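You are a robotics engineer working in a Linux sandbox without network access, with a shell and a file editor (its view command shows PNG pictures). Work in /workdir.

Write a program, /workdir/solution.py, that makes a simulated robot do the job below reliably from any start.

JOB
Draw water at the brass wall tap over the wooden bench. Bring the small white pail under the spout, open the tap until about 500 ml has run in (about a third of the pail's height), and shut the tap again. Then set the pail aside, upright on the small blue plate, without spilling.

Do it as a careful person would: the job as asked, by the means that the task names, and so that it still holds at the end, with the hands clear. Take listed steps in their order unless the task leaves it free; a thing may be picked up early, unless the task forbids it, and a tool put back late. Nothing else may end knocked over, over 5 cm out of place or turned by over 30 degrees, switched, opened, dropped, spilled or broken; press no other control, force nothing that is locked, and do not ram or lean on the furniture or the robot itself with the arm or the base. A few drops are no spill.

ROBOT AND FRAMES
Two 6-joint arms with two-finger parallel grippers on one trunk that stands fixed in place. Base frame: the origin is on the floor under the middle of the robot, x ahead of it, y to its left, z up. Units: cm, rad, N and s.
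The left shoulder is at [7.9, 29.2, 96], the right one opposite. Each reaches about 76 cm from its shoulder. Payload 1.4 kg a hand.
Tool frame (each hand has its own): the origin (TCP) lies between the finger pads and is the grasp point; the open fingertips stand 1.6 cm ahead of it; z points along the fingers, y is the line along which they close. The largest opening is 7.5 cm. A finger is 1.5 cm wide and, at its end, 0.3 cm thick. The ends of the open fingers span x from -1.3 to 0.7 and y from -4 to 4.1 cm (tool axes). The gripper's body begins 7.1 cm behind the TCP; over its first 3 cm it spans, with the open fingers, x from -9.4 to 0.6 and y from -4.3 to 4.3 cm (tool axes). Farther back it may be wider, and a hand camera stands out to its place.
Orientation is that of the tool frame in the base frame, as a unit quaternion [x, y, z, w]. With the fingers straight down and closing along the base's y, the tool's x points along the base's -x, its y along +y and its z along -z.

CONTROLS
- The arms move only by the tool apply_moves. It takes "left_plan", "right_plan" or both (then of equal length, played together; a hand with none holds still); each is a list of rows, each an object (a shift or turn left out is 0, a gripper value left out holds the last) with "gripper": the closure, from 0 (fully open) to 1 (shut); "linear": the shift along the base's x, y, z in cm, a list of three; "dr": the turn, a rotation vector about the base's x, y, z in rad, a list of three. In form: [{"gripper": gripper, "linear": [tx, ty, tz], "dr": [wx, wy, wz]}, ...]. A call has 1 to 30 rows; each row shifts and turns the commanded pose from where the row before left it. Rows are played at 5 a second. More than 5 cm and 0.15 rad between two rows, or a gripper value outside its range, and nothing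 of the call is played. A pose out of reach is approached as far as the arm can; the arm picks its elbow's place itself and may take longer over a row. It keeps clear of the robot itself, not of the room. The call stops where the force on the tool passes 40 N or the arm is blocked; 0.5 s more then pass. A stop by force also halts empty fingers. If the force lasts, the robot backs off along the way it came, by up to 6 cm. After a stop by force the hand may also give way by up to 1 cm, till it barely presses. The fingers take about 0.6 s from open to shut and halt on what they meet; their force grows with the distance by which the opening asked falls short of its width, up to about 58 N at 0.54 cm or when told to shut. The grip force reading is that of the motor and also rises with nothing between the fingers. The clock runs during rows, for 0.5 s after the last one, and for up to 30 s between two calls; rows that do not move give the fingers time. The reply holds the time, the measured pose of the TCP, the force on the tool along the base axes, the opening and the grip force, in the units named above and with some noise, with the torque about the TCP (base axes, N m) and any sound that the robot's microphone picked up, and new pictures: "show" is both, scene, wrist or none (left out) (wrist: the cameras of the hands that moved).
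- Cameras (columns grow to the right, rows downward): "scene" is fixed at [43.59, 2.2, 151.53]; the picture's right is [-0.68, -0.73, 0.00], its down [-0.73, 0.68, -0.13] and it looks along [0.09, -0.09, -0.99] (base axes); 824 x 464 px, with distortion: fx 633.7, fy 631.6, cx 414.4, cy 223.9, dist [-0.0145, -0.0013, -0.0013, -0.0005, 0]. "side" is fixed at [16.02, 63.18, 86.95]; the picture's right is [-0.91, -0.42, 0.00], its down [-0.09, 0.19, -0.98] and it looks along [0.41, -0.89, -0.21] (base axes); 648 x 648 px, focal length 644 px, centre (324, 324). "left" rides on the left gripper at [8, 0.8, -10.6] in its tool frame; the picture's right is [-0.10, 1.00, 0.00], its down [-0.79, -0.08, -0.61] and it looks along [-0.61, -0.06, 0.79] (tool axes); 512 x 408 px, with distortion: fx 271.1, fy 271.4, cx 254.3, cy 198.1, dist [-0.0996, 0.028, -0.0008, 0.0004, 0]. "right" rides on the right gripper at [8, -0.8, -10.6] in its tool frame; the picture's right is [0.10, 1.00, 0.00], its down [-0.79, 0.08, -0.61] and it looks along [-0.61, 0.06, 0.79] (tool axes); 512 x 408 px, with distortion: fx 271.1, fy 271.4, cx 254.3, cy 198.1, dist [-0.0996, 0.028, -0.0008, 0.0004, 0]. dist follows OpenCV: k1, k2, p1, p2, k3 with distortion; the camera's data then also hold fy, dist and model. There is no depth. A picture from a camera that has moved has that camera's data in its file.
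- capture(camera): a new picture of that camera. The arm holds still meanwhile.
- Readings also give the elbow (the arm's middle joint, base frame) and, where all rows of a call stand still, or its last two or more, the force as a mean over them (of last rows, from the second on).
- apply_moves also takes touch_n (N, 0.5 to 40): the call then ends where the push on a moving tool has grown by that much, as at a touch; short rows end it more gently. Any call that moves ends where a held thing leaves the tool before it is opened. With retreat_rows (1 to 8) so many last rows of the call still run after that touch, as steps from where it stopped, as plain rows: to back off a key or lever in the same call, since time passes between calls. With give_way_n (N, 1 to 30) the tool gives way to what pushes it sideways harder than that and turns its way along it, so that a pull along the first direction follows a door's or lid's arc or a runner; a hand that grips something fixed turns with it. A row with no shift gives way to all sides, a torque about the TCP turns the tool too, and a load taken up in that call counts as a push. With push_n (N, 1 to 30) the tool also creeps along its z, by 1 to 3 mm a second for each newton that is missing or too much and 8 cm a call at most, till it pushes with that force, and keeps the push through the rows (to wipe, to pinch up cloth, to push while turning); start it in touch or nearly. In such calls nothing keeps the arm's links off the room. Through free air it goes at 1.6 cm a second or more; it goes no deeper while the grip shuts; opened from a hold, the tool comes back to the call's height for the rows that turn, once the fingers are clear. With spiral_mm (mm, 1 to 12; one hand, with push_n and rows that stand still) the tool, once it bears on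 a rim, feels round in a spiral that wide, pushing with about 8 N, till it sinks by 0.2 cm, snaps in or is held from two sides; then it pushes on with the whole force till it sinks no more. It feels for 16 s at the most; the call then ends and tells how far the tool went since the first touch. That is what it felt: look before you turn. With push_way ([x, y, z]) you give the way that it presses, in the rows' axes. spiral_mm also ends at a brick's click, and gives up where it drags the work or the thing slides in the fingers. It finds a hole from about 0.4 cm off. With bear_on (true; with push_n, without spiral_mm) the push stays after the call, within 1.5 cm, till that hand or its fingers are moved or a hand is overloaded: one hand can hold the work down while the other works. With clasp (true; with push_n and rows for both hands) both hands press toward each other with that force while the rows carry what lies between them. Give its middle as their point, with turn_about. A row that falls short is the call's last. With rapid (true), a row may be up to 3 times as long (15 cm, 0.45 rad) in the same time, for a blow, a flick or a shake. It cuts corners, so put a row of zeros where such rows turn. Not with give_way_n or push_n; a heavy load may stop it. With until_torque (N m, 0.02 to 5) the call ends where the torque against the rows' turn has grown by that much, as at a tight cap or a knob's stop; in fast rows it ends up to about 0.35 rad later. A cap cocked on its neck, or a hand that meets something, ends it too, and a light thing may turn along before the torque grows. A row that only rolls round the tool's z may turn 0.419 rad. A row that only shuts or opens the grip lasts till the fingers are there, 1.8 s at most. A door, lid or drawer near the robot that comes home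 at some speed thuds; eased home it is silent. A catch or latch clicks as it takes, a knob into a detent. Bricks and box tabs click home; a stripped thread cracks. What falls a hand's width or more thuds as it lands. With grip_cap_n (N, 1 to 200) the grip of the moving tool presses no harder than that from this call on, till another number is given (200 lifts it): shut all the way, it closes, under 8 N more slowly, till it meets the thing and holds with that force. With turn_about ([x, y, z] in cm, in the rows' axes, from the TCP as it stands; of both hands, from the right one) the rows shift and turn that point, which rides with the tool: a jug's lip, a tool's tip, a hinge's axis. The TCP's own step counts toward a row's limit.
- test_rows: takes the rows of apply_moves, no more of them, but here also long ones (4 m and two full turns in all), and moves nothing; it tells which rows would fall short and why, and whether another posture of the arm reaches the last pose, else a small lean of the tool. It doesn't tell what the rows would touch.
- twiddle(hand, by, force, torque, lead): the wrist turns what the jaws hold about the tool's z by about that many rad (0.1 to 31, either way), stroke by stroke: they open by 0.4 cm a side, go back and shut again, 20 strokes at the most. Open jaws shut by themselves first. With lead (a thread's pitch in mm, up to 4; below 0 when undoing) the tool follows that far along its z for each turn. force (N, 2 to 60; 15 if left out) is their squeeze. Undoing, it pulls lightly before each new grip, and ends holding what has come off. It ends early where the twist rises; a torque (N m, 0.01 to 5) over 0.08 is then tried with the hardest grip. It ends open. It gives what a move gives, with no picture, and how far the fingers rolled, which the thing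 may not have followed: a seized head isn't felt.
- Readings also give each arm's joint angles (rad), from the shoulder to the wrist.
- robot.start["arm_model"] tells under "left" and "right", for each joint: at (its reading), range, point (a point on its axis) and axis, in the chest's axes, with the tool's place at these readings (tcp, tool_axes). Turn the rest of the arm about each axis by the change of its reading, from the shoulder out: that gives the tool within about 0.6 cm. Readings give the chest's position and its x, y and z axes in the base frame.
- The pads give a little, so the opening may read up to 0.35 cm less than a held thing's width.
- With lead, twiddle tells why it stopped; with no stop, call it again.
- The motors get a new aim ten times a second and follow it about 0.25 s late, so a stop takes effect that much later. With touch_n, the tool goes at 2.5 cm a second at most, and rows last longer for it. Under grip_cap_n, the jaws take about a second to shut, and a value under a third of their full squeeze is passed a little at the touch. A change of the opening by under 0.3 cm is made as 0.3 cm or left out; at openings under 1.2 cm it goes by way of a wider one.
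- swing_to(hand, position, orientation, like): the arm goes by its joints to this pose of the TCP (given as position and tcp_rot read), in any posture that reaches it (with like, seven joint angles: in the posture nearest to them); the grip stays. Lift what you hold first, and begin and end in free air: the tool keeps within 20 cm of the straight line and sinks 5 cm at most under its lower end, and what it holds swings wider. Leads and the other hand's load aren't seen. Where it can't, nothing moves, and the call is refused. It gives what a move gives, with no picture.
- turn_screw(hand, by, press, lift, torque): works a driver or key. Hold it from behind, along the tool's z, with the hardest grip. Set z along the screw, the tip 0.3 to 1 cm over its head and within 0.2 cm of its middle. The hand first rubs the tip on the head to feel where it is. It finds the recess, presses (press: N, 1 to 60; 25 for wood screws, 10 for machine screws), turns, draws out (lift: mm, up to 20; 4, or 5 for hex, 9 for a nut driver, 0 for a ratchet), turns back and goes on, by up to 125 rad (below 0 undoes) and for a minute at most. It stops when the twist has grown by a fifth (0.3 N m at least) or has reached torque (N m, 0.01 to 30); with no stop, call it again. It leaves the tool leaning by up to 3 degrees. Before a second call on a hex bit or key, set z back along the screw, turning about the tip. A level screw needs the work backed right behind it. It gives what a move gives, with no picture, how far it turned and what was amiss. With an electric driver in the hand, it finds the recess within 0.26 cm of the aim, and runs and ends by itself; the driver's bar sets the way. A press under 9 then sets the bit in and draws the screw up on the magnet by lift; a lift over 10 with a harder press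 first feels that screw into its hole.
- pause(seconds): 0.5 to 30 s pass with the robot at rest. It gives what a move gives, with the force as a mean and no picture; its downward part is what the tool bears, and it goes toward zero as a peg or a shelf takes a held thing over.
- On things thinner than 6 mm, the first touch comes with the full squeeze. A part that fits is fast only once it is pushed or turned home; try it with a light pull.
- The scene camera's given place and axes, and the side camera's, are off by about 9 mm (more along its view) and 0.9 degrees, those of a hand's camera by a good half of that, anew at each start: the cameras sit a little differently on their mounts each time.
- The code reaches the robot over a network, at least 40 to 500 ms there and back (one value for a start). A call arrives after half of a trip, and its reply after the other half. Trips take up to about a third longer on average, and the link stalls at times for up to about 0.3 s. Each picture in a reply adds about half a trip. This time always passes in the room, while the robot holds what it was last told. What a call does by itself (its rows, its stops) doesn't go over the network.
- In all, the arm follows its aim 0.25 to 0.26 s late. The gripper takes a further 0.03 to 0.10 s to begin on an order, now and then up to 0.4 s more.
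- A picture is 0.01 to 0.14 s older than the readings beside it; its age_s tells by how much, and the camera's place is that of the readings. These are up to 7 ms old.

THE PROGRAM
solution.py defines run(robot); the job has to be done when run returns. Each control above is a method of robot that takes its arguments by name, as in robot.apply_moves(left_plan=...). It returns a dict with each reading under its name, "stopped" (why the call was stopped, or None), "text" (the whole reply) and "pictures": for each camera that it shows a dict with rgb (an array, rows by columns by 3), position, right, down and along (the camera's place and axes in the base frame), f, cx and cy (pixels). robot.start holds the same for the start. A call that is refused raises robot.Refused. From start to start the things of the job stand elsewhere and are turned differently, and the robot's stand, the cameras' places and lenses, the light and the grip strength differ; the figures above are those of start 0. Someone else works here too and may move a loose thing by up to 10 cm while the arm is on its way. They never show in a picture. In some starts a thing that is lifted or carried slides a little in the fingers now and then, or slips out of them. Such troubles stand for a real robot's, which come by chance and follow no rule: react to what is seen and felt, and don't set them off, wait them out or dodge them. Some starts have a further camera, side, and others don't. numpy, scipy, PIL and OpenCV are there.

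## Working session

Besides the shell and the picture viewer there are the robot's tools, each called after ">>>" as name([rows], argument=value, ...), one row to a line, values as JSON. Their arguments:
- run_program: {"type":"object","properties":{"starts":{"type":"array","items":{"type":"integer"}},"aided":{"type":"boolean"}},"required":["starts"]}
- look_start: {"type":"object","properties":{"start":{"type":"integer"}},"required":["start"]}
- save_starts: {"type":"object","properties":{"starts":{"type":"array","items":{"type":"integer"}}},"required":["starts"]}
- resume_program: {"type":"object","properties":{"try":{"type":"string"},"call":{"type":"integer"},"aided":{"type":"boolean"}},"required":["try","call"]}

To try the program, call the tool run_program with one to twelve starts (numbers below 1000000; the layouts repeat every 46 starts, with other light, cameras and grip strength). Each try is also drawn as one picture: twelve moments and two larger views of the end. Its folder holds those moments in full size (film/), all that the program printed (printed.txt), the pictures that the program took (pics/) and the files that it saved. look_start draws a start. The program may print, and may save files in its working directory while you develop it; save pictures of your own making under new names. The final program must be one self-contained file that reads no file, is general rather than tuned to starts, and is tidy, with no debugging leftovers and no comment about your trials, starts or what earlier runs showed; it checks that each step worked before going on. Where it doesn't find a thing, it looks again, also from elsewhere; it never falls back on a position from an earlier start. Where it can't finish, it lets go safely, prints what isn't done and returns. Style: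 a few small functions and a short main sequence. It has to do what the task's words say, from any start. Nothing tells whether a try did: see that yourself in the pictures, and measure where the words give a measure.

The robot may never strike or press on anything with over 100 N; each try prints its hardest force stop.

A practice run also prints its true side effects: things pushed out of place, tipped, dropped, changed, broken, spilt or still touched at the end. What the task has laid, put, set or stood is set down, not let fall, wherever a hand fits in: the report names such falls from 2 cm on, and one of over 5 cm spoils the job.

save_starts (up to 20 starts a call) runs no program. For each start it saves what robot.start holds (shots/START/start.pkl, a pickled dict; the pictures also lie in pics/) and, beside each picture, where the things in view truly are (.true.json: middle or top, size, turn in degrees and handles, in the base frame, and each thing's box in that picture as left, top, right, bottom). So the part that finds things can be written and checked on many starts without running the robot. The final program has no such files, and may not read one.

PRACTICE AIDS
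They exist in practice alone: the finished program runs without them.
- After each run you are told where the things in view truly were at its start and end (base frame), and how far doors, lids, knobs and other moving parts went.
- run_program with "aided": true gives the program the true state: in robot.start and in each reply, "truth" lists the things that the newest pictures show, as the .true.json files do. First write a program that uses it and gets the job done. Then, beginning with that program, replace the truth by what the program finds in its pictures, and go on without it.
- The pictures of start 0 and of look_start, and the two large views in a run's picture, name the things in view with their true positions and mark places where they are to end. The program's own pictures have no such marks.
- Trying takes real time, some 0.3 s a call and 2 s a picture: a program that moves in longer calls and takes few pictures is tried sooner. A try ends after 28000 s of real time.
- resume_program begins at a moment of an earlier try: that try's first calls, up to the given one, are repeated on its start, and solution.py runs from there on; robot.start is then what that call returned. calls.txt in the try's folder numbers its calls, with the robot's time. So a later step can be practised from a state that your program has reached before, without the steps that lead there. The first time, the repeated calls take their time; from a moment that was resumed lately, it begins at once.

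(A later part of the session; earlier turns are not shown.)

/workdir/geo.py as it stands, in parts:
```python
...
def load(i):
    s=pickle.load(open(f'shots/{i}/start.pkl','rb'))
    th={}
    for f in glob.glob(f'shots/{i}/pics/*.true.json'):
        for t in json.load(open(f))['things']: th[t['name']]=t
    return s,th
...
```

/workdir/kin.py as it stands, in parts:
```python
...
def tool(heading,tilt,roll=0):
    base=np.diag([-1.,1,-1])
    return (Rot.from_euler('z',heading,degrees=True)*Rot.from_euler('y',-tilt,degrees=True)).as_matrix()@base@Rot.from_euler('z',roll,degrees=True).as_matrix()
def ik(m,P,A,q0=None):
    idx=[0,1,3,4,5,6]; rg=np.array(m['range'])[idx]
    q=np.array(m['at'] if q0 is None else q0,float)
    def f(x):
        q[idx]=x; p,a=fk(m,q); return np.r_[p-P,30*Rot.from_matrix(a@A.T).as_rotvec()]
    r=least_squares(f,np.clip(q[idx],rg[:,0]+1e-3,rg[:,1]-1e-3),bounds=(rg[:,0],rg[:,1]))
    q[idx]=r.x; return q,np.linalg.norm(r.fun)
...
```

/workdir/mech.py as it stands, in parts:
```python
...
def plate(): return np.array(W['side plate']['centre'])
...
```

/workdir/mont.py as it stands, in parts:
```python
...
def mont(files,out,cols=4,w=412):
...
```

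View /workdir/v/a.png

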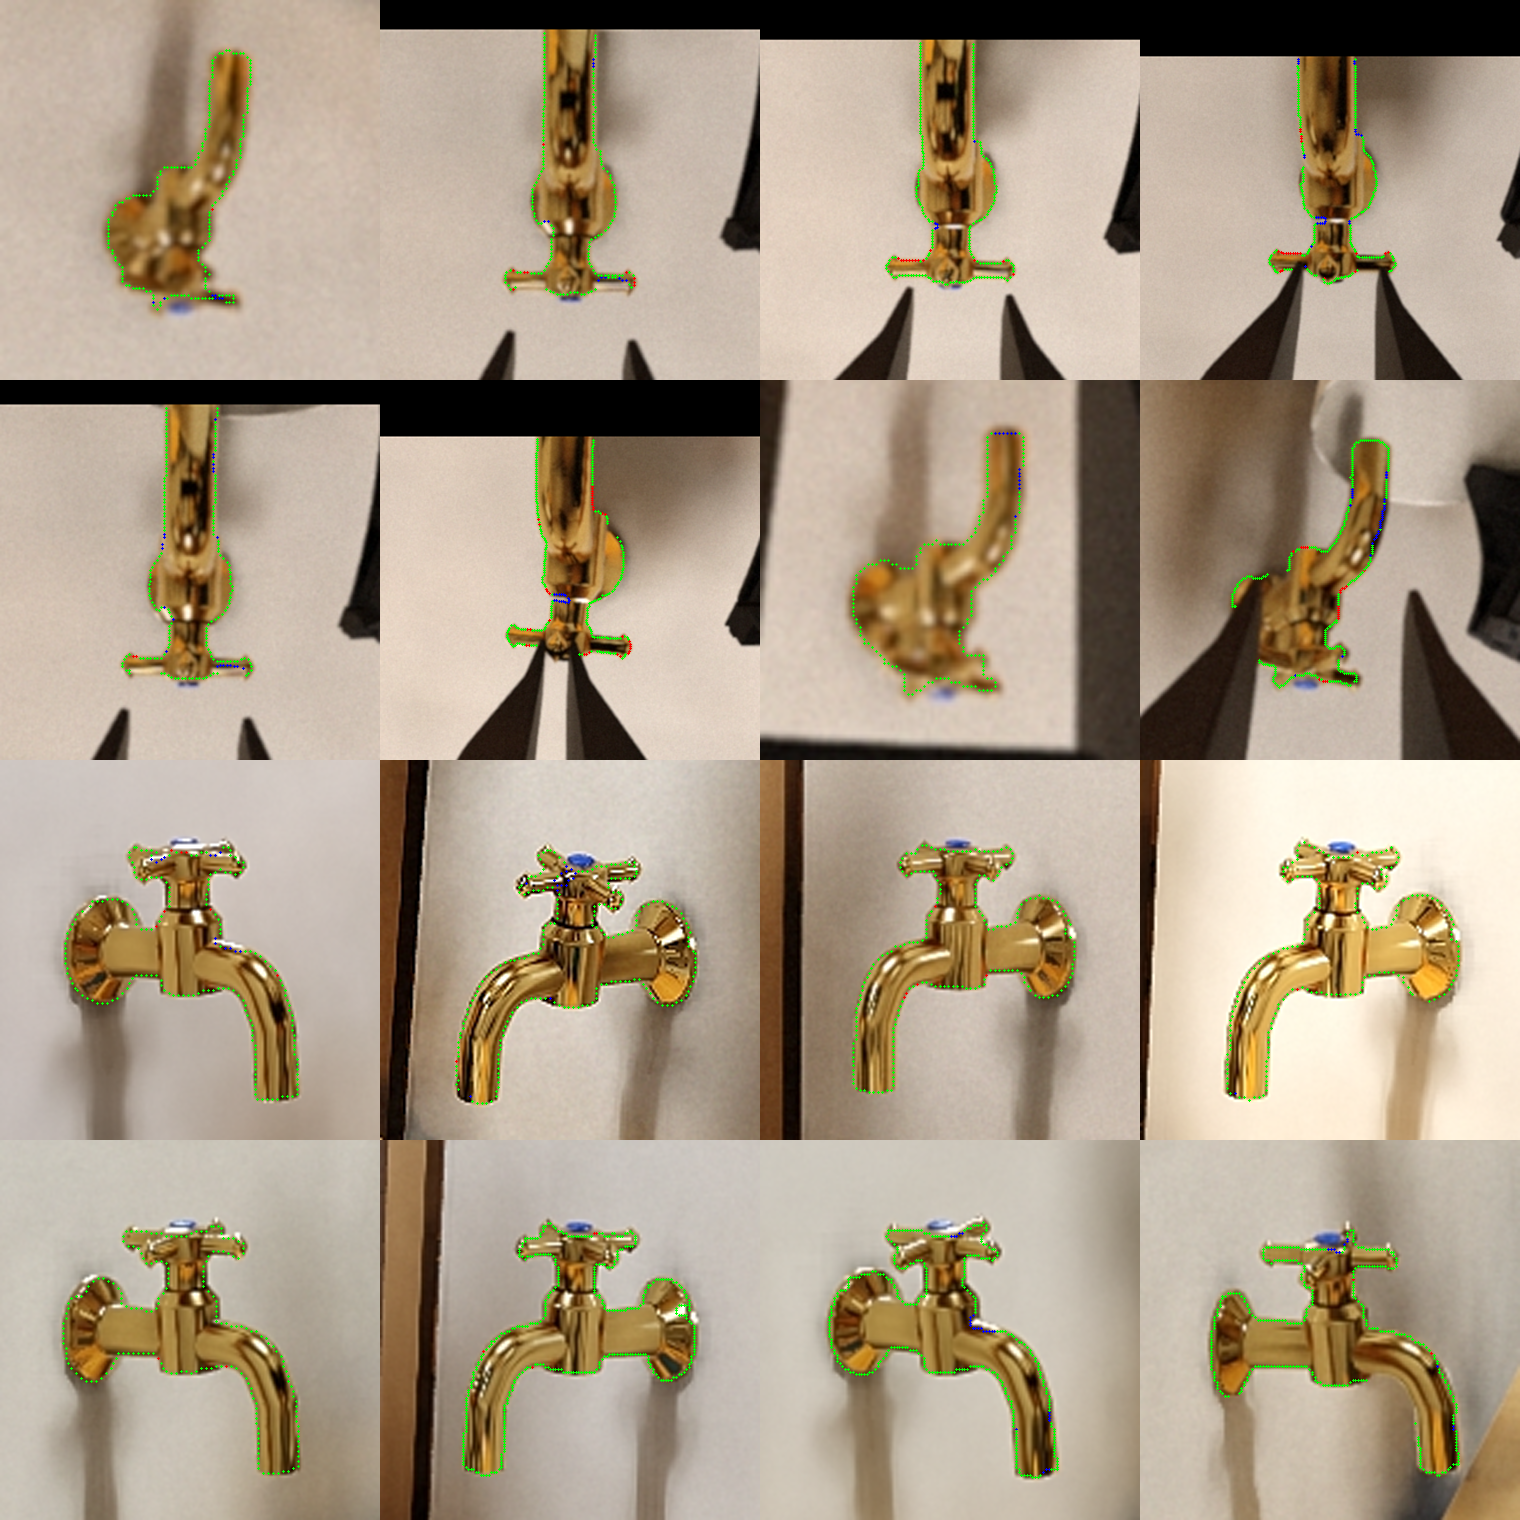

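```bash
cd /workdir && cat > p1.py <<'E'
"""Draw about 500 ml at the wall tap into the pail, and stand the pail on the plate.

The left hand carries the pail by its rim; the right hand works the tap and lends its camera.
Lengths are in cm, angles in degrees, poses are 4x4 matrices in the base frame.
"""
import cv2
import numpy as np
from numpy.linalg import inv, norm
from scipy.ndimage import map_coordinates
from scipy.optimize import least_squares
from scipy.spatial.transform import Rotation

BENCH_Z, WELL_Z, PLATE_Z, TAP_Z = 45.0, 45.7, 47.3, 74.2    # bench top, plate well and rim, tap cross
PAIL_HEIGHT, RIM_RADIUS, BASE_RADIUS, PLATE_RADIUS = 14.0, 6.85, 5.6, 8.9
SPOUT = np.array([-4.9, 0.0, -11.6])                         # outlet, from the middle of the tap's cross
EDGE, RIDGE = ((-1, 1.0), (1, -1.0)), ((-2, -0.5), (0, 1.0), (2, -0.5))   # (offset, weight) across a line


class Trouble(Exception):
    """A step did not work."""


def frame(shift=(0, 0, 0), turn=(0, 0, 0)):
    """The pose with this position and rotation vector."""
    pose = np.eye(4)
    pose[:3, :3], pose[:3, 3] = Rotation.from_rotvec(np.radians(turn)).as_matrix(), shift
    return pose


def turn_of(pose):
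    return np.degrees(Rotation.from_matrix(pose[:3, :3]).as_rotvec())


def cylinder(a, b, radius, turns=False):
    """Points round both ends of a cylinder; the fourth column marks parts that turn with their thing."""
    axis = np.subtract(b, a) + [0, 0, 1e-9]
    across = np.linalg.svd([axis])[2][1:]
    angles = np.linspace(0, 2 * np.pi, 64, endpoint=False)
    ring = radius * np.c_[np.cos(angles), np.sin(angles)] @ across
    return np.c_[np.r_[ring + a, ring + b], np.full(128, turns)]


def tap_parts():
    bend = [(0, 0, -5.1), (-2.8, 0, -5.1), (-4.2, 0, -5.95), (-4.9, 0, -8.1), SPOUT]
    rods = np.array([(1, 0, 0), (0, 1, 0), (-1, 0, 0), (0, -1, 0)])
    return ([cylinder(a, b, 1.03) for a, b in zip(bend, bend[1:])]
            + [cylinder((0, 0, -4.9), (5.6, 0, -4.9), 1.2), cylinder((5.6, 0, -4.9), (5.8, 0, -4.9), 2.9)]
            + [cylinder((0, 0, a), (0, 0, b), r) for a, b, r in ((-6.5, -2.85, 1.5), (-3, 0, 0.95), (-0.9, 0.5, 1.2))]
            + [cylinder(a * rod, b * rod, r, True) for rod in rods for a, b, r in ((0, 3.45, 0.4), (3, 3.25, 0.58))])


# ---------------------------------------------------------------- seeing

class Thing:
    """A shape to look for: its state (position, rotation vector) and how far each of these six may be off."""

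    def __init__(self, name, parts, profile, state, doubt):
        self.name, self.parts, self.profile = name, parts, profile
        self.state, self.doubt = np.array(state, float), np.array(doubt, float)

    @property
    def at(self):
        return self.state[:3]

    def place(self, points, state):
        turned = Rotation.from_rotvec(np.radians(state[3:])).apply(points[:, :3])
        return state[:3] + np.where(points[:, 3:] > 0.5, turned, points[:, :3])


class View:
    """A picture, freed of distortion, with a map for each thing of how much its pixels look like that thing."""

    def __init__(self, picture, camera):
        self.camera = camera
        self.focal, self.centre = np.array([picture["f"], picture["fy"]]), np.array([picture["cx"], picture["cy"]])
        lens = np.r_[np.c_[np.diag(self.focal), self.centre], [[0, 0, 1]]]
        rgb = cv2.undistort(picture["rgb"].astype(np.float32), lens, np.array(picture["dist"], float))
        rgb = cv2.GaussianBlur(rgb, (0, 0), 0.7) + 20
        rgb /= np.median(rgb[rgb[..., 2] >= np.percentile(rgb[..., 2], 85)], axis=0)
        log = np.log(rgb)
        self.light, warmth = log.mean(2), log[..., :2].mean(2) - log[..., 2]
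        ridge = cv2.morphologyEx(rgb[..., 2], cv2.MORPH_TOPHAT, np.ones((9, 9)))
        self.cues = {"tap": np.clip((warmth + 0.25 * np.minimum(self.light, 0)) / 0.4, 0, 1),
                     "plate": np.clip(0.5 - warmth / 0.6, 0, 1) * (cv2.erode(warmth, np.ones((9, 9))) < -0.15),
                     "pail": np.tanh(ridge / 0.12) * (self.light > -0.6),
                     "water": -self.light - warmth}

    def pixels(self, points, camera=None):
        camera = self.camera if camera is None else camera
        local = (points - camera[:3, 3]) @ camera[:3, :3]
        return local[..., :2] / np.maximum(local[..., 2:], 1) * self.focal + self.centre

    def response(self, name, profile, pixels, normals, width):
        """How well lines through these pixels, lying across these normals, match a profile."""
        cue = cv2.GaussianBlur(self.cues[name], (0, 0), width / 2)
        return sum(weight * map_coordinates(cue, np.moveaxis(pixels + offset * width * normals, -1, 0)[::-1],
                                            order=1, mode="nearest") for offset, weight in profile)

    def outline(self, thing, state):
        """Points along a thing's silhouette, in its own frame, and their outward normals in the picture."""
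        covered, points, normals = np.zeros(self.light.shape, np.float32), [], []
        for part in thing.parts:
            pixels = self.pixels(thing.place(part, state))
            hull = cv2.convexHull(pixels.astype(np.float32), returnPoints=False)[:, 0]
            cv2.fillConvexPoly(covered, pixels[hull].round().astype(np.int32), 1)
            hull = np.r_[hull, hull[0]]
            sides = np.diff(pixels[hull], axis=0)
            length = np.r_[0, np.cumsum(norm(sides, axis=1))]
            along = np.arange(0.1, length[-1], max(2.5, length[-1] / 150))
            points.append(np.transpose([np.interp(along, length, column) for column in part[hull].T]))
            sides = sides[np.searchsorted(length, along) - 1]
            normals.append(sides[:, ::-1] * [1, -1] / norm(sides, axis=1)[:, None])
        points, normals = np.vstack(points), np.vstack(normals)
        beside = self.pixels(thing.place(points, state)) + 2 * normals
        free = map_coordinates(covered, beside.T[::-1], order=0) == 0
        return points[free], normals[free]

    def search(self, thing):
        """The state, on a grid round the expected one, at which a thing's outline matches best."""
        points, normals = self.outline(thing, thing.state)
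        some = slice(None, None, max(1, len(points) // 60))
        step = norm(thing.at - self.camera[:3, 3]) / 70
        reach = np.minimum(thing.doubt[:3] + [3.5, 3.5, 1.5], 50 * step)
        shifts = np.stack(np.meshgrid(*[np.linspace(-r, r, int(2 * r / s) | 1) for r, s in
                                        zip(reach, (step, step, 2 * step))]), -1).reshape(-1, 1, 3)
        pixels = self.pixels(thing.place(points[some], thing.state) + shifts)
        score = self.response(thing.name, thing.profile, pixels, normals[some], 4).sum(1)
        return thing.state + np.r_[shifts[score.argmax(), 0], 0, 0, 0]

    def trace(self, thing, state, camera, reach):
        """Outline points whose line is found within reach pixels, and their share of the whole outline."""
        points, normals = self.outline(thing, state)
        pixels, offsets = self.pixels(thing.place(points, state), camera), np.arange(-reach, reach + 0.1, 0.2)
        tried = pixels[:, None] + offsets[:, None] * normals[:, None]
        response = self.response(thing.name, thing.profile, tried, normals[:, None], 1.4)
        best = response.argmax(1)
        found = (response.max(1) > 0.15) & (best > 0) & (best < len(offsets) - 1)
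        return (points[found], normals[found], tried[found, best[found]]), found.mean()


def fit(view, camera, things, states, doubt):
    """Adjust the camera's pose and the things' states till the outlines lie on the picture's lines."""
    expected = np.r_[np.zeros(6), np.ravel([thing.state for thing in things])]
    doubt = np.r_[doubt, np.ravel([thing.doubt for thing in things])]
    values = np.ravel(states)

    def misfit(values, traces, slack):
        offset, *states = values.reshape(-1, 6)
        moved = camera @ frame(offset[:3], offset[3:])
        gaps = [((view.pixels(thing.place(points, state), moved) - pixels) * normals).sum(1)
                for thing, state, (points, normals, pixels) in zip(things, states, traces)]
        return np.r_[slack * np.arctan(np.concatenate(gaps) / slack) / 1.5, (values - expected) / doubt]

    for reach in (8, 6, 4, 3, 2, 2):
        offset, *states = values.reshape(-1, 6)
        view.camera = camera @ frame(offset[:3], offset[3:])
        traces, shares = zip(*[view.trace(thing, state, view.camera, reach) for thing, state in zip(things, states)])
        values = least_squares(misfit, values, args=(traces, reach / 2), x_scale="jac", max_nfev=8).x
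    view.traces = traces
    return values.reshape(-1, 6), shares[-1]


def recognise(view, things, doubt):
    """Find those things that the picture shows, and update their states and the view's camera."""
    camera, seen, states = view.camera, [], np.zeros((1, 6))
    view.shares = {}
    for thing in things:
        trial, share = fit(view, camera, seen + [thing], np.r_[states, [view.search(thing)]], doubt)
        view.shares[thing.name] = round(share, 2)
        if share > 0.45:
            seen, states = seen + [thing], trial
        view.camera = camera @ frame(states[0, :3], states[0, 3:])
    for thing, state in zip(seen, states[1:]):
        thing.state = state
    return seen
E
cat > vt.py <<'E'
import sys,time; from p1 import *; from geo import pic,load; from mont import mont
np.set_printoptions(precision=2,suppress=True,linewidth=170)
def cam(p):
    C=np.eye(4); C[:3,:3]=Rotation.from_matrix(np.array([p['right'],p['down'],p['along']]).T).as_matrix(); C[:3,3]=p['position']; return C
def things(T,pl,pa,held=False,d=(0.01,8,8)):
    return [Thing('tap',tap_parts(),EDGE,[*T,TAP_Z,0,0,0],[d[0],d[0],.01,.01,.01,5]),
      Thing('plate',[cylinder((0,0,0),(0,0,0),PLATE_RADIUS)],EDGE,[*pl,PLATE_Z,0,0,0],[d[1],d[1],.01,.01,.01,.01]),
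      Thing('pail',[cylinder((0,0,0),(0,0,0),RIM_RADIUS,True)],RIDGE,[*pa,0,0,0],[d[2],d[2],2,8,8,.01] if held else [d[2],d[2],.05,.3,.3,.01])]
def drawn(p,v,seen,z=1):
    K=np.r_[np.c_[np.diag(v.focal),v.centre],[[0,0,1]]]
    im=cv2.undistort(p['rgb'][:,:,::-1].copy(),K,np.array(p['dist'],float)); im=cv2.resize(im,None,fx=z,fy=z,interpolation=cv2.INTER_CUBIC)
    for t in seen:
        P,n=v.outline(t,t.state)
        for u in (v.pixels(t.place(P,t.state))+.5)*z: 
            if 0<=u[0]<im.shape[1] and 0<=u[1]<im.shape[0]: im[int(u[1]),int(u[0])]=(0,0,255) if t.name!='tap' else (0,255,0)
    return im
if __name__=='__main__':
    P='runs/008_start4/pics/'; ims=[]
    for f,pa,held,d in [('003_right',(48,-15,59),0,(20,40,40)),('006_right',(48,-15,59),0,(20,40,40)),('009_right',(58,-21,59),0,(.01,8,8)),('013_right',(58,-21,59),0,(.01,8,8)),('033_right',(48,-10,59),0,(.01,8,8)),('037_left',(48,-10,59),0,(.01,8,8)),('040_left',(48,-10,59),0,(.01,8,8)),('058_right',(54,4,63),1,(.01,8,3)),('069_right',(61,2,62),1,(.01,8,3)),('075_right',(61,2,62),1,(.01,8,3)),('097_right',(61,2,62),1,(.01,8,3)),('152_right',(60,7,61),1,(.01,8,3))]:
        p=pic(P+f); t0=time.time(); C=cam(p); v=View(p,C)
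        th=things((64,0) if d[0]>1 else (69.1,0),(48,0) if d[0]>1 else (58.5,7.9),pa,held,d)
        seen=recognise(v,th,[1.2]*3+[3]*3)
        print(f,v.shares,'%.1fs'%(time.time()-t0),'dp',v.camera[:3,3]-C[:3,3],'dr',turn_of(v.camera@inv(C)))
        for t in seen: print('     ',t.name,t.state)
        ims.append(drawn(p,v,seen))
    mont(ims,'v/a.png',3,512)
E
python3 vt.py
```

```text
003_right {'tap': np.float64(0.94), 'plate': np.float64(0.94), 'pail': np.float64(0.65)} 1.4s dp [-0.05  0.02  0.52] dr [-2.04 -3.14 -5.7 ]
      tap [71.16 -3.39 74.2   0.   -0.    0.27]
      plate [60.73  4.15 47.3   0.    0.    0.  ]
      pail [ 60.5  -24.59  59.     0.02   0.03  -0.  ]
006_right {'tap': np.float64(0.95), 'plate': np.float64(1.0), 'pail': np.float64(0.97)} 1.1s dp [-0.04  0.    0.9 ] dr [ 0.47 -0.96 -2.08]
      tap [69.67 -0.4  74.2   0.    0.    4.81]
      plate [58.71  6.96 47.3  -0.    0.    0.  ]
      pail [ 60.17 -21.54  59.01  -0.03   0.03   0.  ]
009_right {'tap': np.float64(0.72), 'plate': np.float64(0.0), 'pail': np.float64(0.52)} 0.9s dp [-0.6   0.9  -0.22] dr [ 2.67 -1.14 -2.22]
      tap [69.1  -0.   74.2   0.   -0.    2.85]
      pail [ 58.92 -20.78  59.01   0.13   0.13  -0.  ]
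013_right {'tap': np.float64(0.32), 'plate': np.float64(0.0), 'pail': np.float64(0.73)} 1.3s dp [-0.02  0.   -0.04] dr [ 1.76 -0.57  0.35]
      pail [ 58.74 -21.19  59.    -0.02   0.01  -0.  ]
033_right {'tap': np.float64(0.89), 'plate': np.float64(0.59), 'pail': np.float64(0.92)} 0.5s dp [-0.87 -0.78  1.3 ] dr [-0.89 -1.02 -2.3 ]
      tap [69.1   0.   74.2   0.    0.    2.18]
      plate [57.87  7.36 47.3  -0.   -0.   -0.  ]
      pail [49.13 -9.84 59.   -0.05  0.01  0.  ]
037_left {'tap': np.float64(0.43), 'plate': np.float64(0.0), 'pail': np.float64(0.39)} 0.8s dp [0. 0. 0.] dr [-0.  0. -0.]
040_left {'tap': np.float64(0.22), 'plate': np.float64(0.0), 'pail': np.float64(0.25)} 1.4s dp [0. 0. 0.] dr [0. 0. 0.]
058_right {'tap': np.float64(0.88), 'plate': np.float64(0.16), 'pail': np.float64(0.66)} 0.5s dp [-1.99  1.22  0.55] dr [ 0.05 -0.8  -4.41]
      tap [69.1  -0.   74.2  -0.    0.    2.73]
      pail [53.29  4.35 64.16 -6.55 -7.17 -0.  ]
069_right {'tap': np.float64(0.84), 'plate': np.float64(0.28), 'pail': np.float64(0.66)} 0.5s dp [-2.22  1.22  0.59] dr [ 0.17 -0.75 -4.57]
      tap [69.1  -0.   74.2   0.    0.    3.46]
      pail [61.24  2.36 62.1  -4.31  1.98  0.  ]
075_right {'tap': np.float64(0.82), 'plate': np.float64(0.0), 'pail': np.float64(0.05)} 0.7s dp [-0.87  1.12 -0.79] dr [ 4.36 -3.65 -1.24]
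      tap [69.1  -0.   74.2  -0.    0.    3.99]
097_right {'tap': np.float64(0.77), 'plate': np.float64(0.0), 'pail': np.float64(0.04)} 1.0s dp [-0.8   1.2  -0.55] dr [ 4.2  -3.19 -1.47]
      tap [69.1  -0.   74.2   0.   -0.    3.65]
152_right {'tap': np.float64(0.64), 'plate': np.float64(0.66), 'pail': np.float64(0.69)} 0.5s dp [-2.13  0.84  0.66] dr [ 0.06 -0.48 -4.85]
      tap [69.1  -0.   74.2  -0.   -0.    1.24]
      plate [61.69  6.93 47.3   0.   -0.   -0.  ]
      pail [60.74  7.67 60.93 -0.06  2.95 -0.  ]
```

View /workdir/v/a.png

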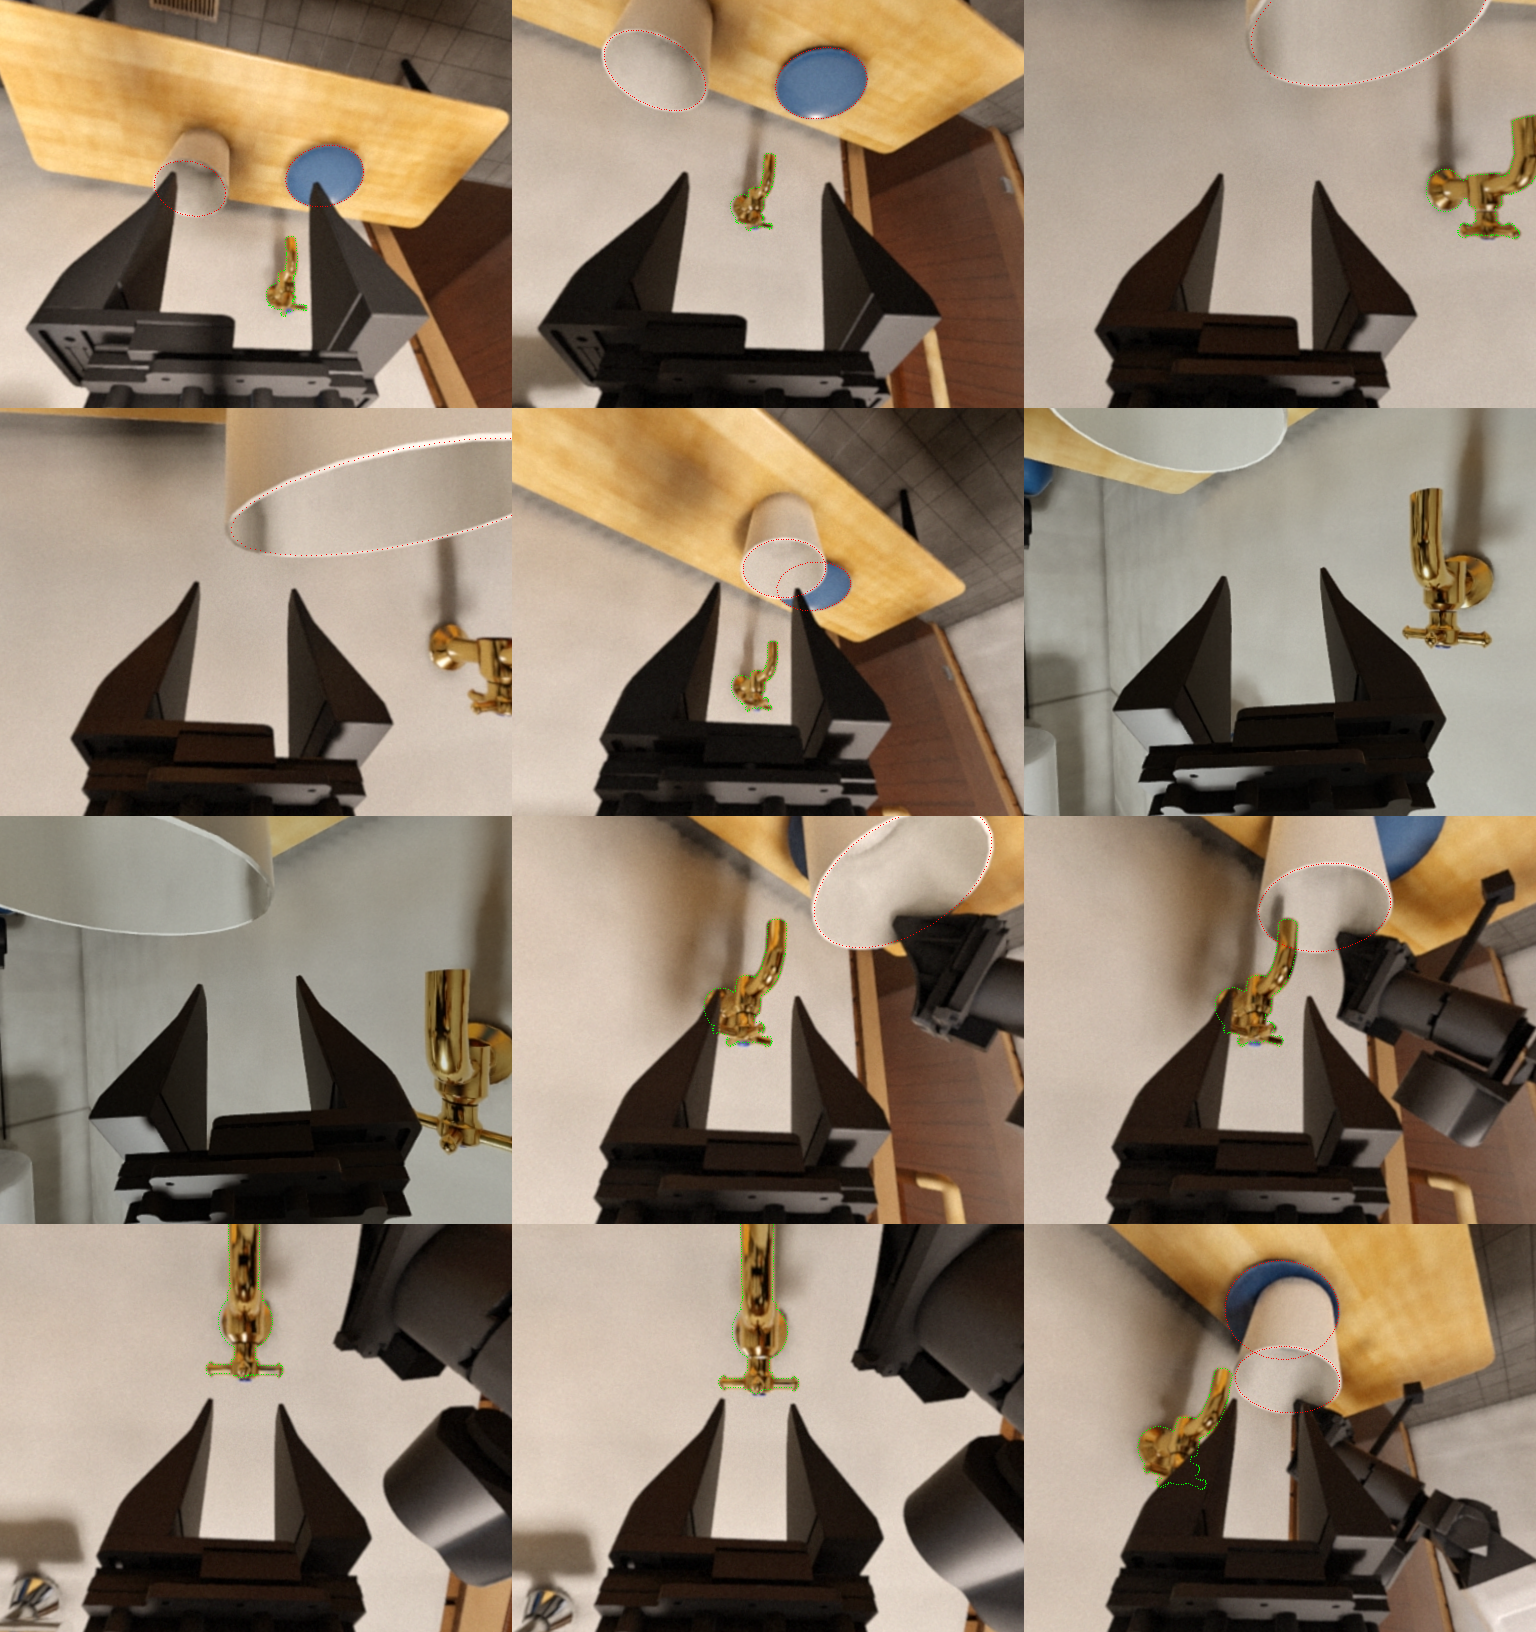

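```bash
cd /workdir && cat > t.py <<'E'
from kin import *; from geo import load; import os
np.set_printoptions(precision=2,suppress=True,linewidth=170)
L=[]
for i in sorted(int(d) for d in os.listdir('shots')):
    s,th=load(i)
    if i>=46: print(i,s['chest position'],s['chest axes'][0]); continue
    try: pa,pl,T=[np.array(th[k]['centre'][:2]) for k in('small berry pail','side plate','tap head')]
    except KeyError as e: print(i,'missing',e); continue
    sp=T-[4.9,0]; L.append((i,pa,pl,T))
    print(i,pa,pl,T,'pail-spout %.0f pail-plate %.0f plate-spout %.1f'%tuple(np.linalg.norm(v) for v in (pa-sp,pa-pl,pl-sp)),'dL %.0f dR %.0f plateL %.0f'%tuple(np.linalg.norm(v) for v in (pa-[7.9,29.2],pa-[7.9,-29.2],pl-[7.9,29.2])),s['chest position'])
pickle.dump(L,open('L.pkl','wb'))
s,_=load(0); M=s['arm_model']
def Rz(a): return Rot.from_euler('z',a,degrees=True).as_matrix()
for tilt in (45,55,62):
  for off in (-45,-30,-15,0,15,30):
    o=f'tilt {tilt} off {off:3d}: '
    for d in (24,28,32,36,40,44,48,52,56,60,63):
        a=-25; c=np.array([7.9+d*np.cos(np.radians(a)),29.2+d*np.sin(np.radians(a)),61]); h=a+off
        P=c+Rz(h)@[.8,6.5,-3]; A=Rz(h)@Rot.from_euler('x',-5.7,degrees=True).as_matrix()@tool(0,tilt)
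        q,e=ik(M['left'],P,A); rg=np.array(M['left']['range']); m=np.minimum(q-rg[:,0],rg[:,1]-q)[[0,1,4,5,6]].min()
        o+=f'{d}:'+(f'{q[3]:.1f}/{m:.1f} ' if e<.05 else f'  X{e:4.1f} ')
    print(o)
E
python3 t.py
```

```text
0 [ 51.9 -19. ] [60.9  3.4] [69.1  0. ] pail-spout 23 pail-plate 24 plate-spout 4.7 dL 65 dR 45 plateL 59 [-0.0, -0.01, 96.0]
1 [ 42.1 -13.6] [43.  21.5] [59.1  0. ] pail-spout 18 pail-plate 35 plate-spout 24.2 dL 55 dR 38 plateL 36 [0.01, -0.01, 96.0]
2 [ 45.6 -20.1] [42.6  4.6] [59.1 -5. ] pail-spout 17 pail-plate 25 plate-spout 15.1 dL 62 dR 39 plateL 43 [-0.01, 0.0, 95.99]
3 [ 44.9 -15.1] [44.1  4.1] [69.1  0. ] pail-spout 25 pail-plate 19 plate-spout 20.5 dL 58 dR 40 plateL 44 [0.0, -0.01, 96.0]
4 [ 58.1 -20.8] [58.5  7.9] [69.1  0. ] pail-spout 22 pail-plate 29 plate-spout 9.7 dL 71 dR 51 plateL 55 [0.02, -0.02, 96.0]
5 [ 39.8 -26.3] [54.9  3.2] [64.1  0. ] pail-spout 33 pail-plate 33 plate-spout 5.4 dL 64 dR 32 plateL 54 [0.01, 0.01, 96.0]
6 [ 51.3 -20.3] [47.4 11.8] [64.1  5. ] pail-spout 27 pail-plate 32 plate-spout 13.6 dL 66 dR 44 plateL 43 [0.0, 0.01, 96.0]
7 [ 47.3 -28.4] [37.3  0.7] [59.1  5. ] pail-spout 34 pail-plate 31 plate-spout 17.4 dL 70 dR 39 plateL 41 [0.0, 0.01, 96.0]
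8 [ 43.2 -20.5] [48.6 19.8] [64.1  5. ] pail-spout 30 pail-plate 41 plate-spout 18.2 dL 61 dR 36 plateL 42 [0.01, 0.01, 96.01]
9 [ 41.7 -17.6] [45.5 16.4] [64.1  5. ] pail-spout 29 pail-plate 34 plate-spout 17.8 dL 58 dR 36 plateL 40 [-0.01, -0.0, 96.0]
10 [ 53.1 -33.3] [50.4  5. ] [64.1  0. ] pail-spout 34 pail-plate 38 plate-spout 10.1 dL 77 dR 45 plateL 49 [0.0, -0.01, 95.98]
11 [ 38.9 -25.2] [43.7 -3.1] [64.1  0. ] pail-spout 32 pail-plate 23 plate-spout 15.8 dL 63 dR 31 plateL 48 [0.0, 0.01, 96.01]
12 [44.9 -7.3] [43.2 23.7] [64.1  5. ] pail-spout 19 pail-plate 31 plate-spout 24.6 dL 52 dR 43 plateL 36 [-0.01, -0.01, 95.99]
13 missing 'tap head'
14 [ 44.6 -20.7] [50.   8.4] [64.1  5. ] pail-spout 30 pail-plate 30 plate-spout 9.8 dL 62 dR 38 plateL 47 [0.01, 0.01, 96.01]
15 missing 'tap head'
16 [ 60.9 -20. ] [46.3  9. ] [69.1  5. ] pail-spout 25 pail-plate 32 plate-spout 18.3 dL 72 dR 54 plateL 43 [0.01, -0.0, 96.0]
17 [ 46.3 -12.6] [35.6 18.8] [59.1  5. ] pail-spout 19 pail-plate 33 plate-spout 23.2 dL 57 dR 42 plateL 30 [-0.0, -0.01, 96.0]
18 [ 45.8 -17.2] [52.7  7. ] [64.1  5. ] pail-spout 26 pail-plate 25 plate-spout 6.8 dL 60 dR 40 plateL 50 [0.0, 0.0, 95.99]
19 [ 55.8 -29.4] [50.  14.9] [69.1  0. ] pail-spout 31 pail-plate 45 plate-spout 20.6 dL 76 dR 48 plateL 44 [0.03, -0.0, 96.0]
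20 [ 47.9 -23.4] [43.1  9.1] [59.1  0. ] pail-spout 24 pail-plate 33 plate-spout 14.4 dL 66 dR 40 plateL 41 [-0.01, 0.01, 96.0]
21 [ 51.3 -10.2] [45.1 16.2] [69.1  0. ] pail-spout 16 pail-plate 27 plate-spout 25.0 dL 59 dR 47 plateL 39 [0.01, -0.0, 95.99]
22 missing 'tap head'
23 [ 48.4 -13.9] [45.9  7.6] [64.1  0. ] pail-spout 18 pail-plate 22 plate-spout 15.3 dL 59 dR 43 plateL 44 [0.01, -0.01, 95.98]
24 [ 53.  -22.4] [53.7  3.4] [64.1  0. ] pail-spout 23 pail-plate 26 plate-spout 6.5 dL 69 dR 46 plateL 53 [0.01, -0.03, 96.0]
25 missing 'tap head'
26 [ 55.  -26.1] [42.2  3.6] [64.1 -5. ] pail-spout 22 pail-plate 32 plate-spout 19.1 dL 73 dR 47 plateL 43 [-0.0, 0.01, 96.01]
27 [ 44.6 -24.1] [43.   9.3] [64.1  0. ] pail-spout 28 pail-plate 33 plate-spout 18.7 dL 65 dR 37 plateL 40 [-0.0, 0.02, 96.01]
28 [ 40.1 -19.6] [46.3  1.9] [64.1  0. ] pail-spout 27 pail-plate 22 plate-spout 13.0 dL 58 dR 34 plateL 47 [0.0, 0.01, 96.01]
29 [ 37.9 -26.2] [46.5 -1.8] [59.1  0. ] pail-spout 31 pail-plate 26 plate-spout 7.9 dL 63 dR 30 plateL 50 [0.02, 0.01, 96.02]
30 [ 35.9 -34.6] [39.3 -3.9] [59.1 -5. ] pail-spout 35 pail-plate 31 plate-spout 14.9 dL 70 dR 29 plateL 46 [-0.0, 0.01, 95.99]
31 [ 53.9 -11.4] [51.7 12.3] [64.1  5. ] pail-spout 17 pail-plate 24 plate-spout 10.5 dL 61 dR 49 plateL 47 [-0.01, 0.01, 95.99]
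32 [ 45.8 -22.8] [46.  6.] [59.1  0. ] pail-spout 24 pail-plate 29 plate-spout 10.2 dL 64 dR 38 plateL 45 [-0.01, -0.01, 95.99]
33 [ 45.4 -39.5] [51.1  1.8] [64.1 -5. ] pail-spout 37 pail-plate 42 plate-spout 10.6 dL 78 dR 39 plateL 51 [-0.01, -0.0, 96.0]
34 [ 50.3 -22.6] [47.9 -0.6] [64.1 -5. ] pail-spout 20 pail-plate 22 plate-spout 12.1 dL 67 dR 43 plateL 50 [0.0, 0.0, 96.0]
35 [ 48.2 -22.9] [38.8 18.9] [64.1  0. ] pail-spout 25 pail-plate 43 plate-spout 27.8 dL 66 dR 41 plateL 33 [0.0, 0.01, 96.0]
36 [ 34.9 -33.6] [47.3 -3.5] [59.1  0. ] pail-spout 39 pail-plate 33 plate-spout 7.7 dL 68 dR 27 plateL 51 [-0.0, -0.01, 96.02]
37 [ 49.7 -19.8] [46.5  7.1] [64.1 -5. ] pail-spout 18 pail-plate 27 plate-spout 17.5 dL 64 dR 43 plateL 44 [-0.01, 0.0, 96.0]
38 [ 38.  -40.5] [43.1  9. ] [59.1  0. ] pail-spout 44 pail-plate 50 plate-spout 14.3 dL 76 dR 32 plateL 41 [-0.02, -0.01, 96.0]
39 [ 54.  -23.2] [41.8 12.5] [64.1  0. ] pail-spout 24 pail-plate 38 plate-spout 21.4 dL 70 dR 46 plateL 38 [0.02, 0.0, 96.0]
40 missing 'tap head'
41 [ 54.5 -32.8] [53.7  9.9] [69.1  0. ] pail-spout 34 pail-plate 43 plate-spout 14.4 dL 78 dR 47 plateL 50 [-0.01, -0.01, 96.01]
42 [ 42.6 -17. ] [53.2 17.7] [64.1  5. ] pail-spout 28 pail-plate 36 plate-spout 14.0 dL 58 dR 37 plateL 47 [-0.0, -0.01, 95.99]
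43 [ 38.6 -12. ] [46.3 11.4] [64.1  0. ] pail-spout 24 pail-plate 25 plate-spout 17.2 dL 51 dR 35 plateL 42 [0.0, 0.01, 95.99]
44 [59.  -7.3] [53.  14.1] [69.1  5. ] pail-spout 13 pail-plate 22 plate-spout 14.4 dL 63 dR 56 plateL 48 [-0.0, 0.0, 96.0]
45 [ 32.1 -33. ] [41.2 -4.1] [59.1  0. ] pail-spout 40 pail-plate 30 plate-spout 13.6 dL 67 dR 24 plateL 47 [-0.01, 0.0, 95.99]
46 [0.01, -0.01, 96.0] [1.0, -0.0002, 0.0]
47 [-0.0, -0.0, 96.01] [1.0, -0.0002, 0.0]
48 [-0.0, -0.01, 96.0] [1.0, -0.0002, 0.0]
1000 [0.0, -0.0, 96.0] [1.0, -0.0002, 0.0]
1001 [-0.0, 0.01, 96.03] [1.0, -0.0002, 0.0]
1002 [0.0, -0.03, 96.01] [1.0, -0.0002, 0.0]
20003 [0.01, -0.01, 96.0] [1.0, -0.0002, 0.0]
20004 [-0.01, 0.01, 96.0] [1.0, -0.0002, 0.0]
300005 [0.0, -0.0, 96.0] [1.0, -0.0002, 0.0]
300006 [0.01, 0.0, 96.01] [1.0, -0.0002, 0.0]
999990 [0.02, 0.02, 96.0] [1.0, -0.0002, 0.0]
999991 [0.01, 0.0, 96.01] [1.0, -0.0002, 0.0]
tilt 45 off -45: 24:2.2/0.8 28:2.0/0.8 32:1.9/0.8 36:1.7/0.8 40:1.5/0.7 44:1.2/0.6 48:0.9/0.4 52:  X 1.0 56:  X 4.0 60:  X 7.1 63:  X 9.5 
tilt 45 off -30: 24:2.3/0.7 28:2.2/0.8 32:2.0/0.8 36:1.9/0.8 40:1.7/0.7 44:1.5/0.7 48:1.2/0.6 52:0.8/0.4 56:  X 1.1 60:  X 4.3 63:  X 6.7 
tilt 45 off -15: 24:2.4/0.3 28:2.3/0.4 32:2.2/0.6 36:2.0/0.7 40:1.9/0.8 44:1.7/0.7 48:1.4/0.6 52:1.2/0.5 56:0.8/0.4 60:  X 1.7 63:  X 4.1 
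tilt 45 off   0: 24:2.5/0.0 28:2.4/0.2 32:2.3/0.3 36:2.1/0.5 40:2.0/0.6 44:1.8/0.7 48:1.6/0.7 52:1.4/0.6 56:1.1/0.5 60:0.6/0.3 63:  X 1.9 
tilt 45 off  15: 24:  X 2.0 28:2.5/0.0 32:2.4/0.2 36:2.2/0.4 40:2.1/0.5 44:1.9/0.7 48:1.7/0.7 52:1.5/0.7 56:1.2/0.6 60:0.9/0.4 63:  X 0.1 
tilt 45 off  30: 24:  X 3.0 28:  X 0.7 32:2.4/0.1 36:2.3/0.3 40:2.1/0.5 44:2.0/0.6 48:1.8/0.7 52:1.6/0.7 56:1.3/0.6 60:1.0/0.5 63:0.7/0.3 
tilt 55 off -45: 24:2.2/0.6 28:2.0/0.6 32:1.9/0.6 36:1.7/0.7 40:1.5/0.7 44:1.3/0.6 48:1.0/0.5 52:0.4/0.2 56:  X 2.8 60:  X 5.9 63:  X 8.2 
tilt 55 off -30: 24:2.3/0.4 28:2.2/0.5 32:2.1/0.6 36:1.9/0.7 40:1.8/0.7 44:1.6/0.6 48:1.3/0.6 52:1.0/0.5 56:0.5/0.2 60:  X 2.8 63:  X 5.2 
tilt 55 off -15: 24:2.4/0.0 28:2.3/0.1 32:2.2/0.3 36:2.1/0.4 40:1.9/0.5 44:1.7/0.7 48:1.5/0.6 52:1.3/0.5 56:1.0/0.4 60:0.4/0.2 63:  X 2.4 
tilt 55 off   0: 24:  X 3.4 28:  X 1.9 32:2.3/0.0 36:2.2/0.2 40:2.0/0.3 44:1.9/0.5 48:1.7/0.6 52:1.5/0.6 56:1.2/0.5 60:0.9/0.4 63:0.3/0.1 
tilt 55 off  15: 24:  X 6.2 28:  X 4.2 32:  X 2.0 36:2.2/0.0 40:2.1/0.2 44:2.0/0.3 48:1.8/0.5 52:1.6/0.6 56:1.4/0.5 60:1.1/0.4 63:0.8/0.3 
tilt 55 off  30: 24:  X 6.6 28:  X 4.4 32:  X 2.1 36:2.3/0.0 40:2.2/0.2 44:2.0/0.3 48:1.8/0.5 52:1.7/0.6 56:1.4/0.6 60:1.2/0.5 63:0.9/0.4 
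tilt 62 off -45: 24:2.2/0.5 28:2.0/0.5 32:1.9/0.5 36:1.8/0.6 40:1.6/0.6 44:1.4/0.5 48:1.1/0.4 52:0.6/0.3 56:  X 2.1 60:  X 5.2 63:  X 7.6 
tilt 62 off -30: 24:2.3/0.3 28:2.2/0.3 32:2.1/0.4 36:1.9/0.5 40:1.8/0.6 44:1.6/0.6 48:1.4/0.5 52:1.1/0.4 56:0.7/0.3 60:  X 2.0 63:  X 4.5 
tilt 62 off -15: 24:  X 1.9 28:  X 1.0 32:2.2/0.0 36:2.1/0.2 40:1.9/0.3 44:1.8/0.4 48:1.6/0.6 52:1.4/0.5 56:1.1/0.4 60:0.6/0.2 63:  X 1.6 
tilt 62 off   0: 24:  X 5.8 28:  X 4.6 32:  X 2.9 36:  X 0.9 40:2.0/0.1 44:1.9/0.2 48:1.7/0.4 52:1.5/0.5 56:1.3/0.5 60:1.0/0.4 63:0.6/0.2 
tilt 62 off  15: 24:  X 9.2 28:  X 7.2 32:  X 4.9 36:  X 2.7 40:  X 0.3 44:2.0/0.1 48:1.8/0.3 52:1.6/0.5 56:1.4/0.5 60:1.1/0.4 63:0.9/0.3 
tilt 62 off  30: 24:  X 8.2 28:  X 6.7 32:  X 4.6 36:  X 2.5 40:  X 0.2 44:2.0/0.1 48:1.9/0.3 52:1.7/0.5 56:1.5/0.5 60:1.2/0.4 63:1.0/0.4 
```

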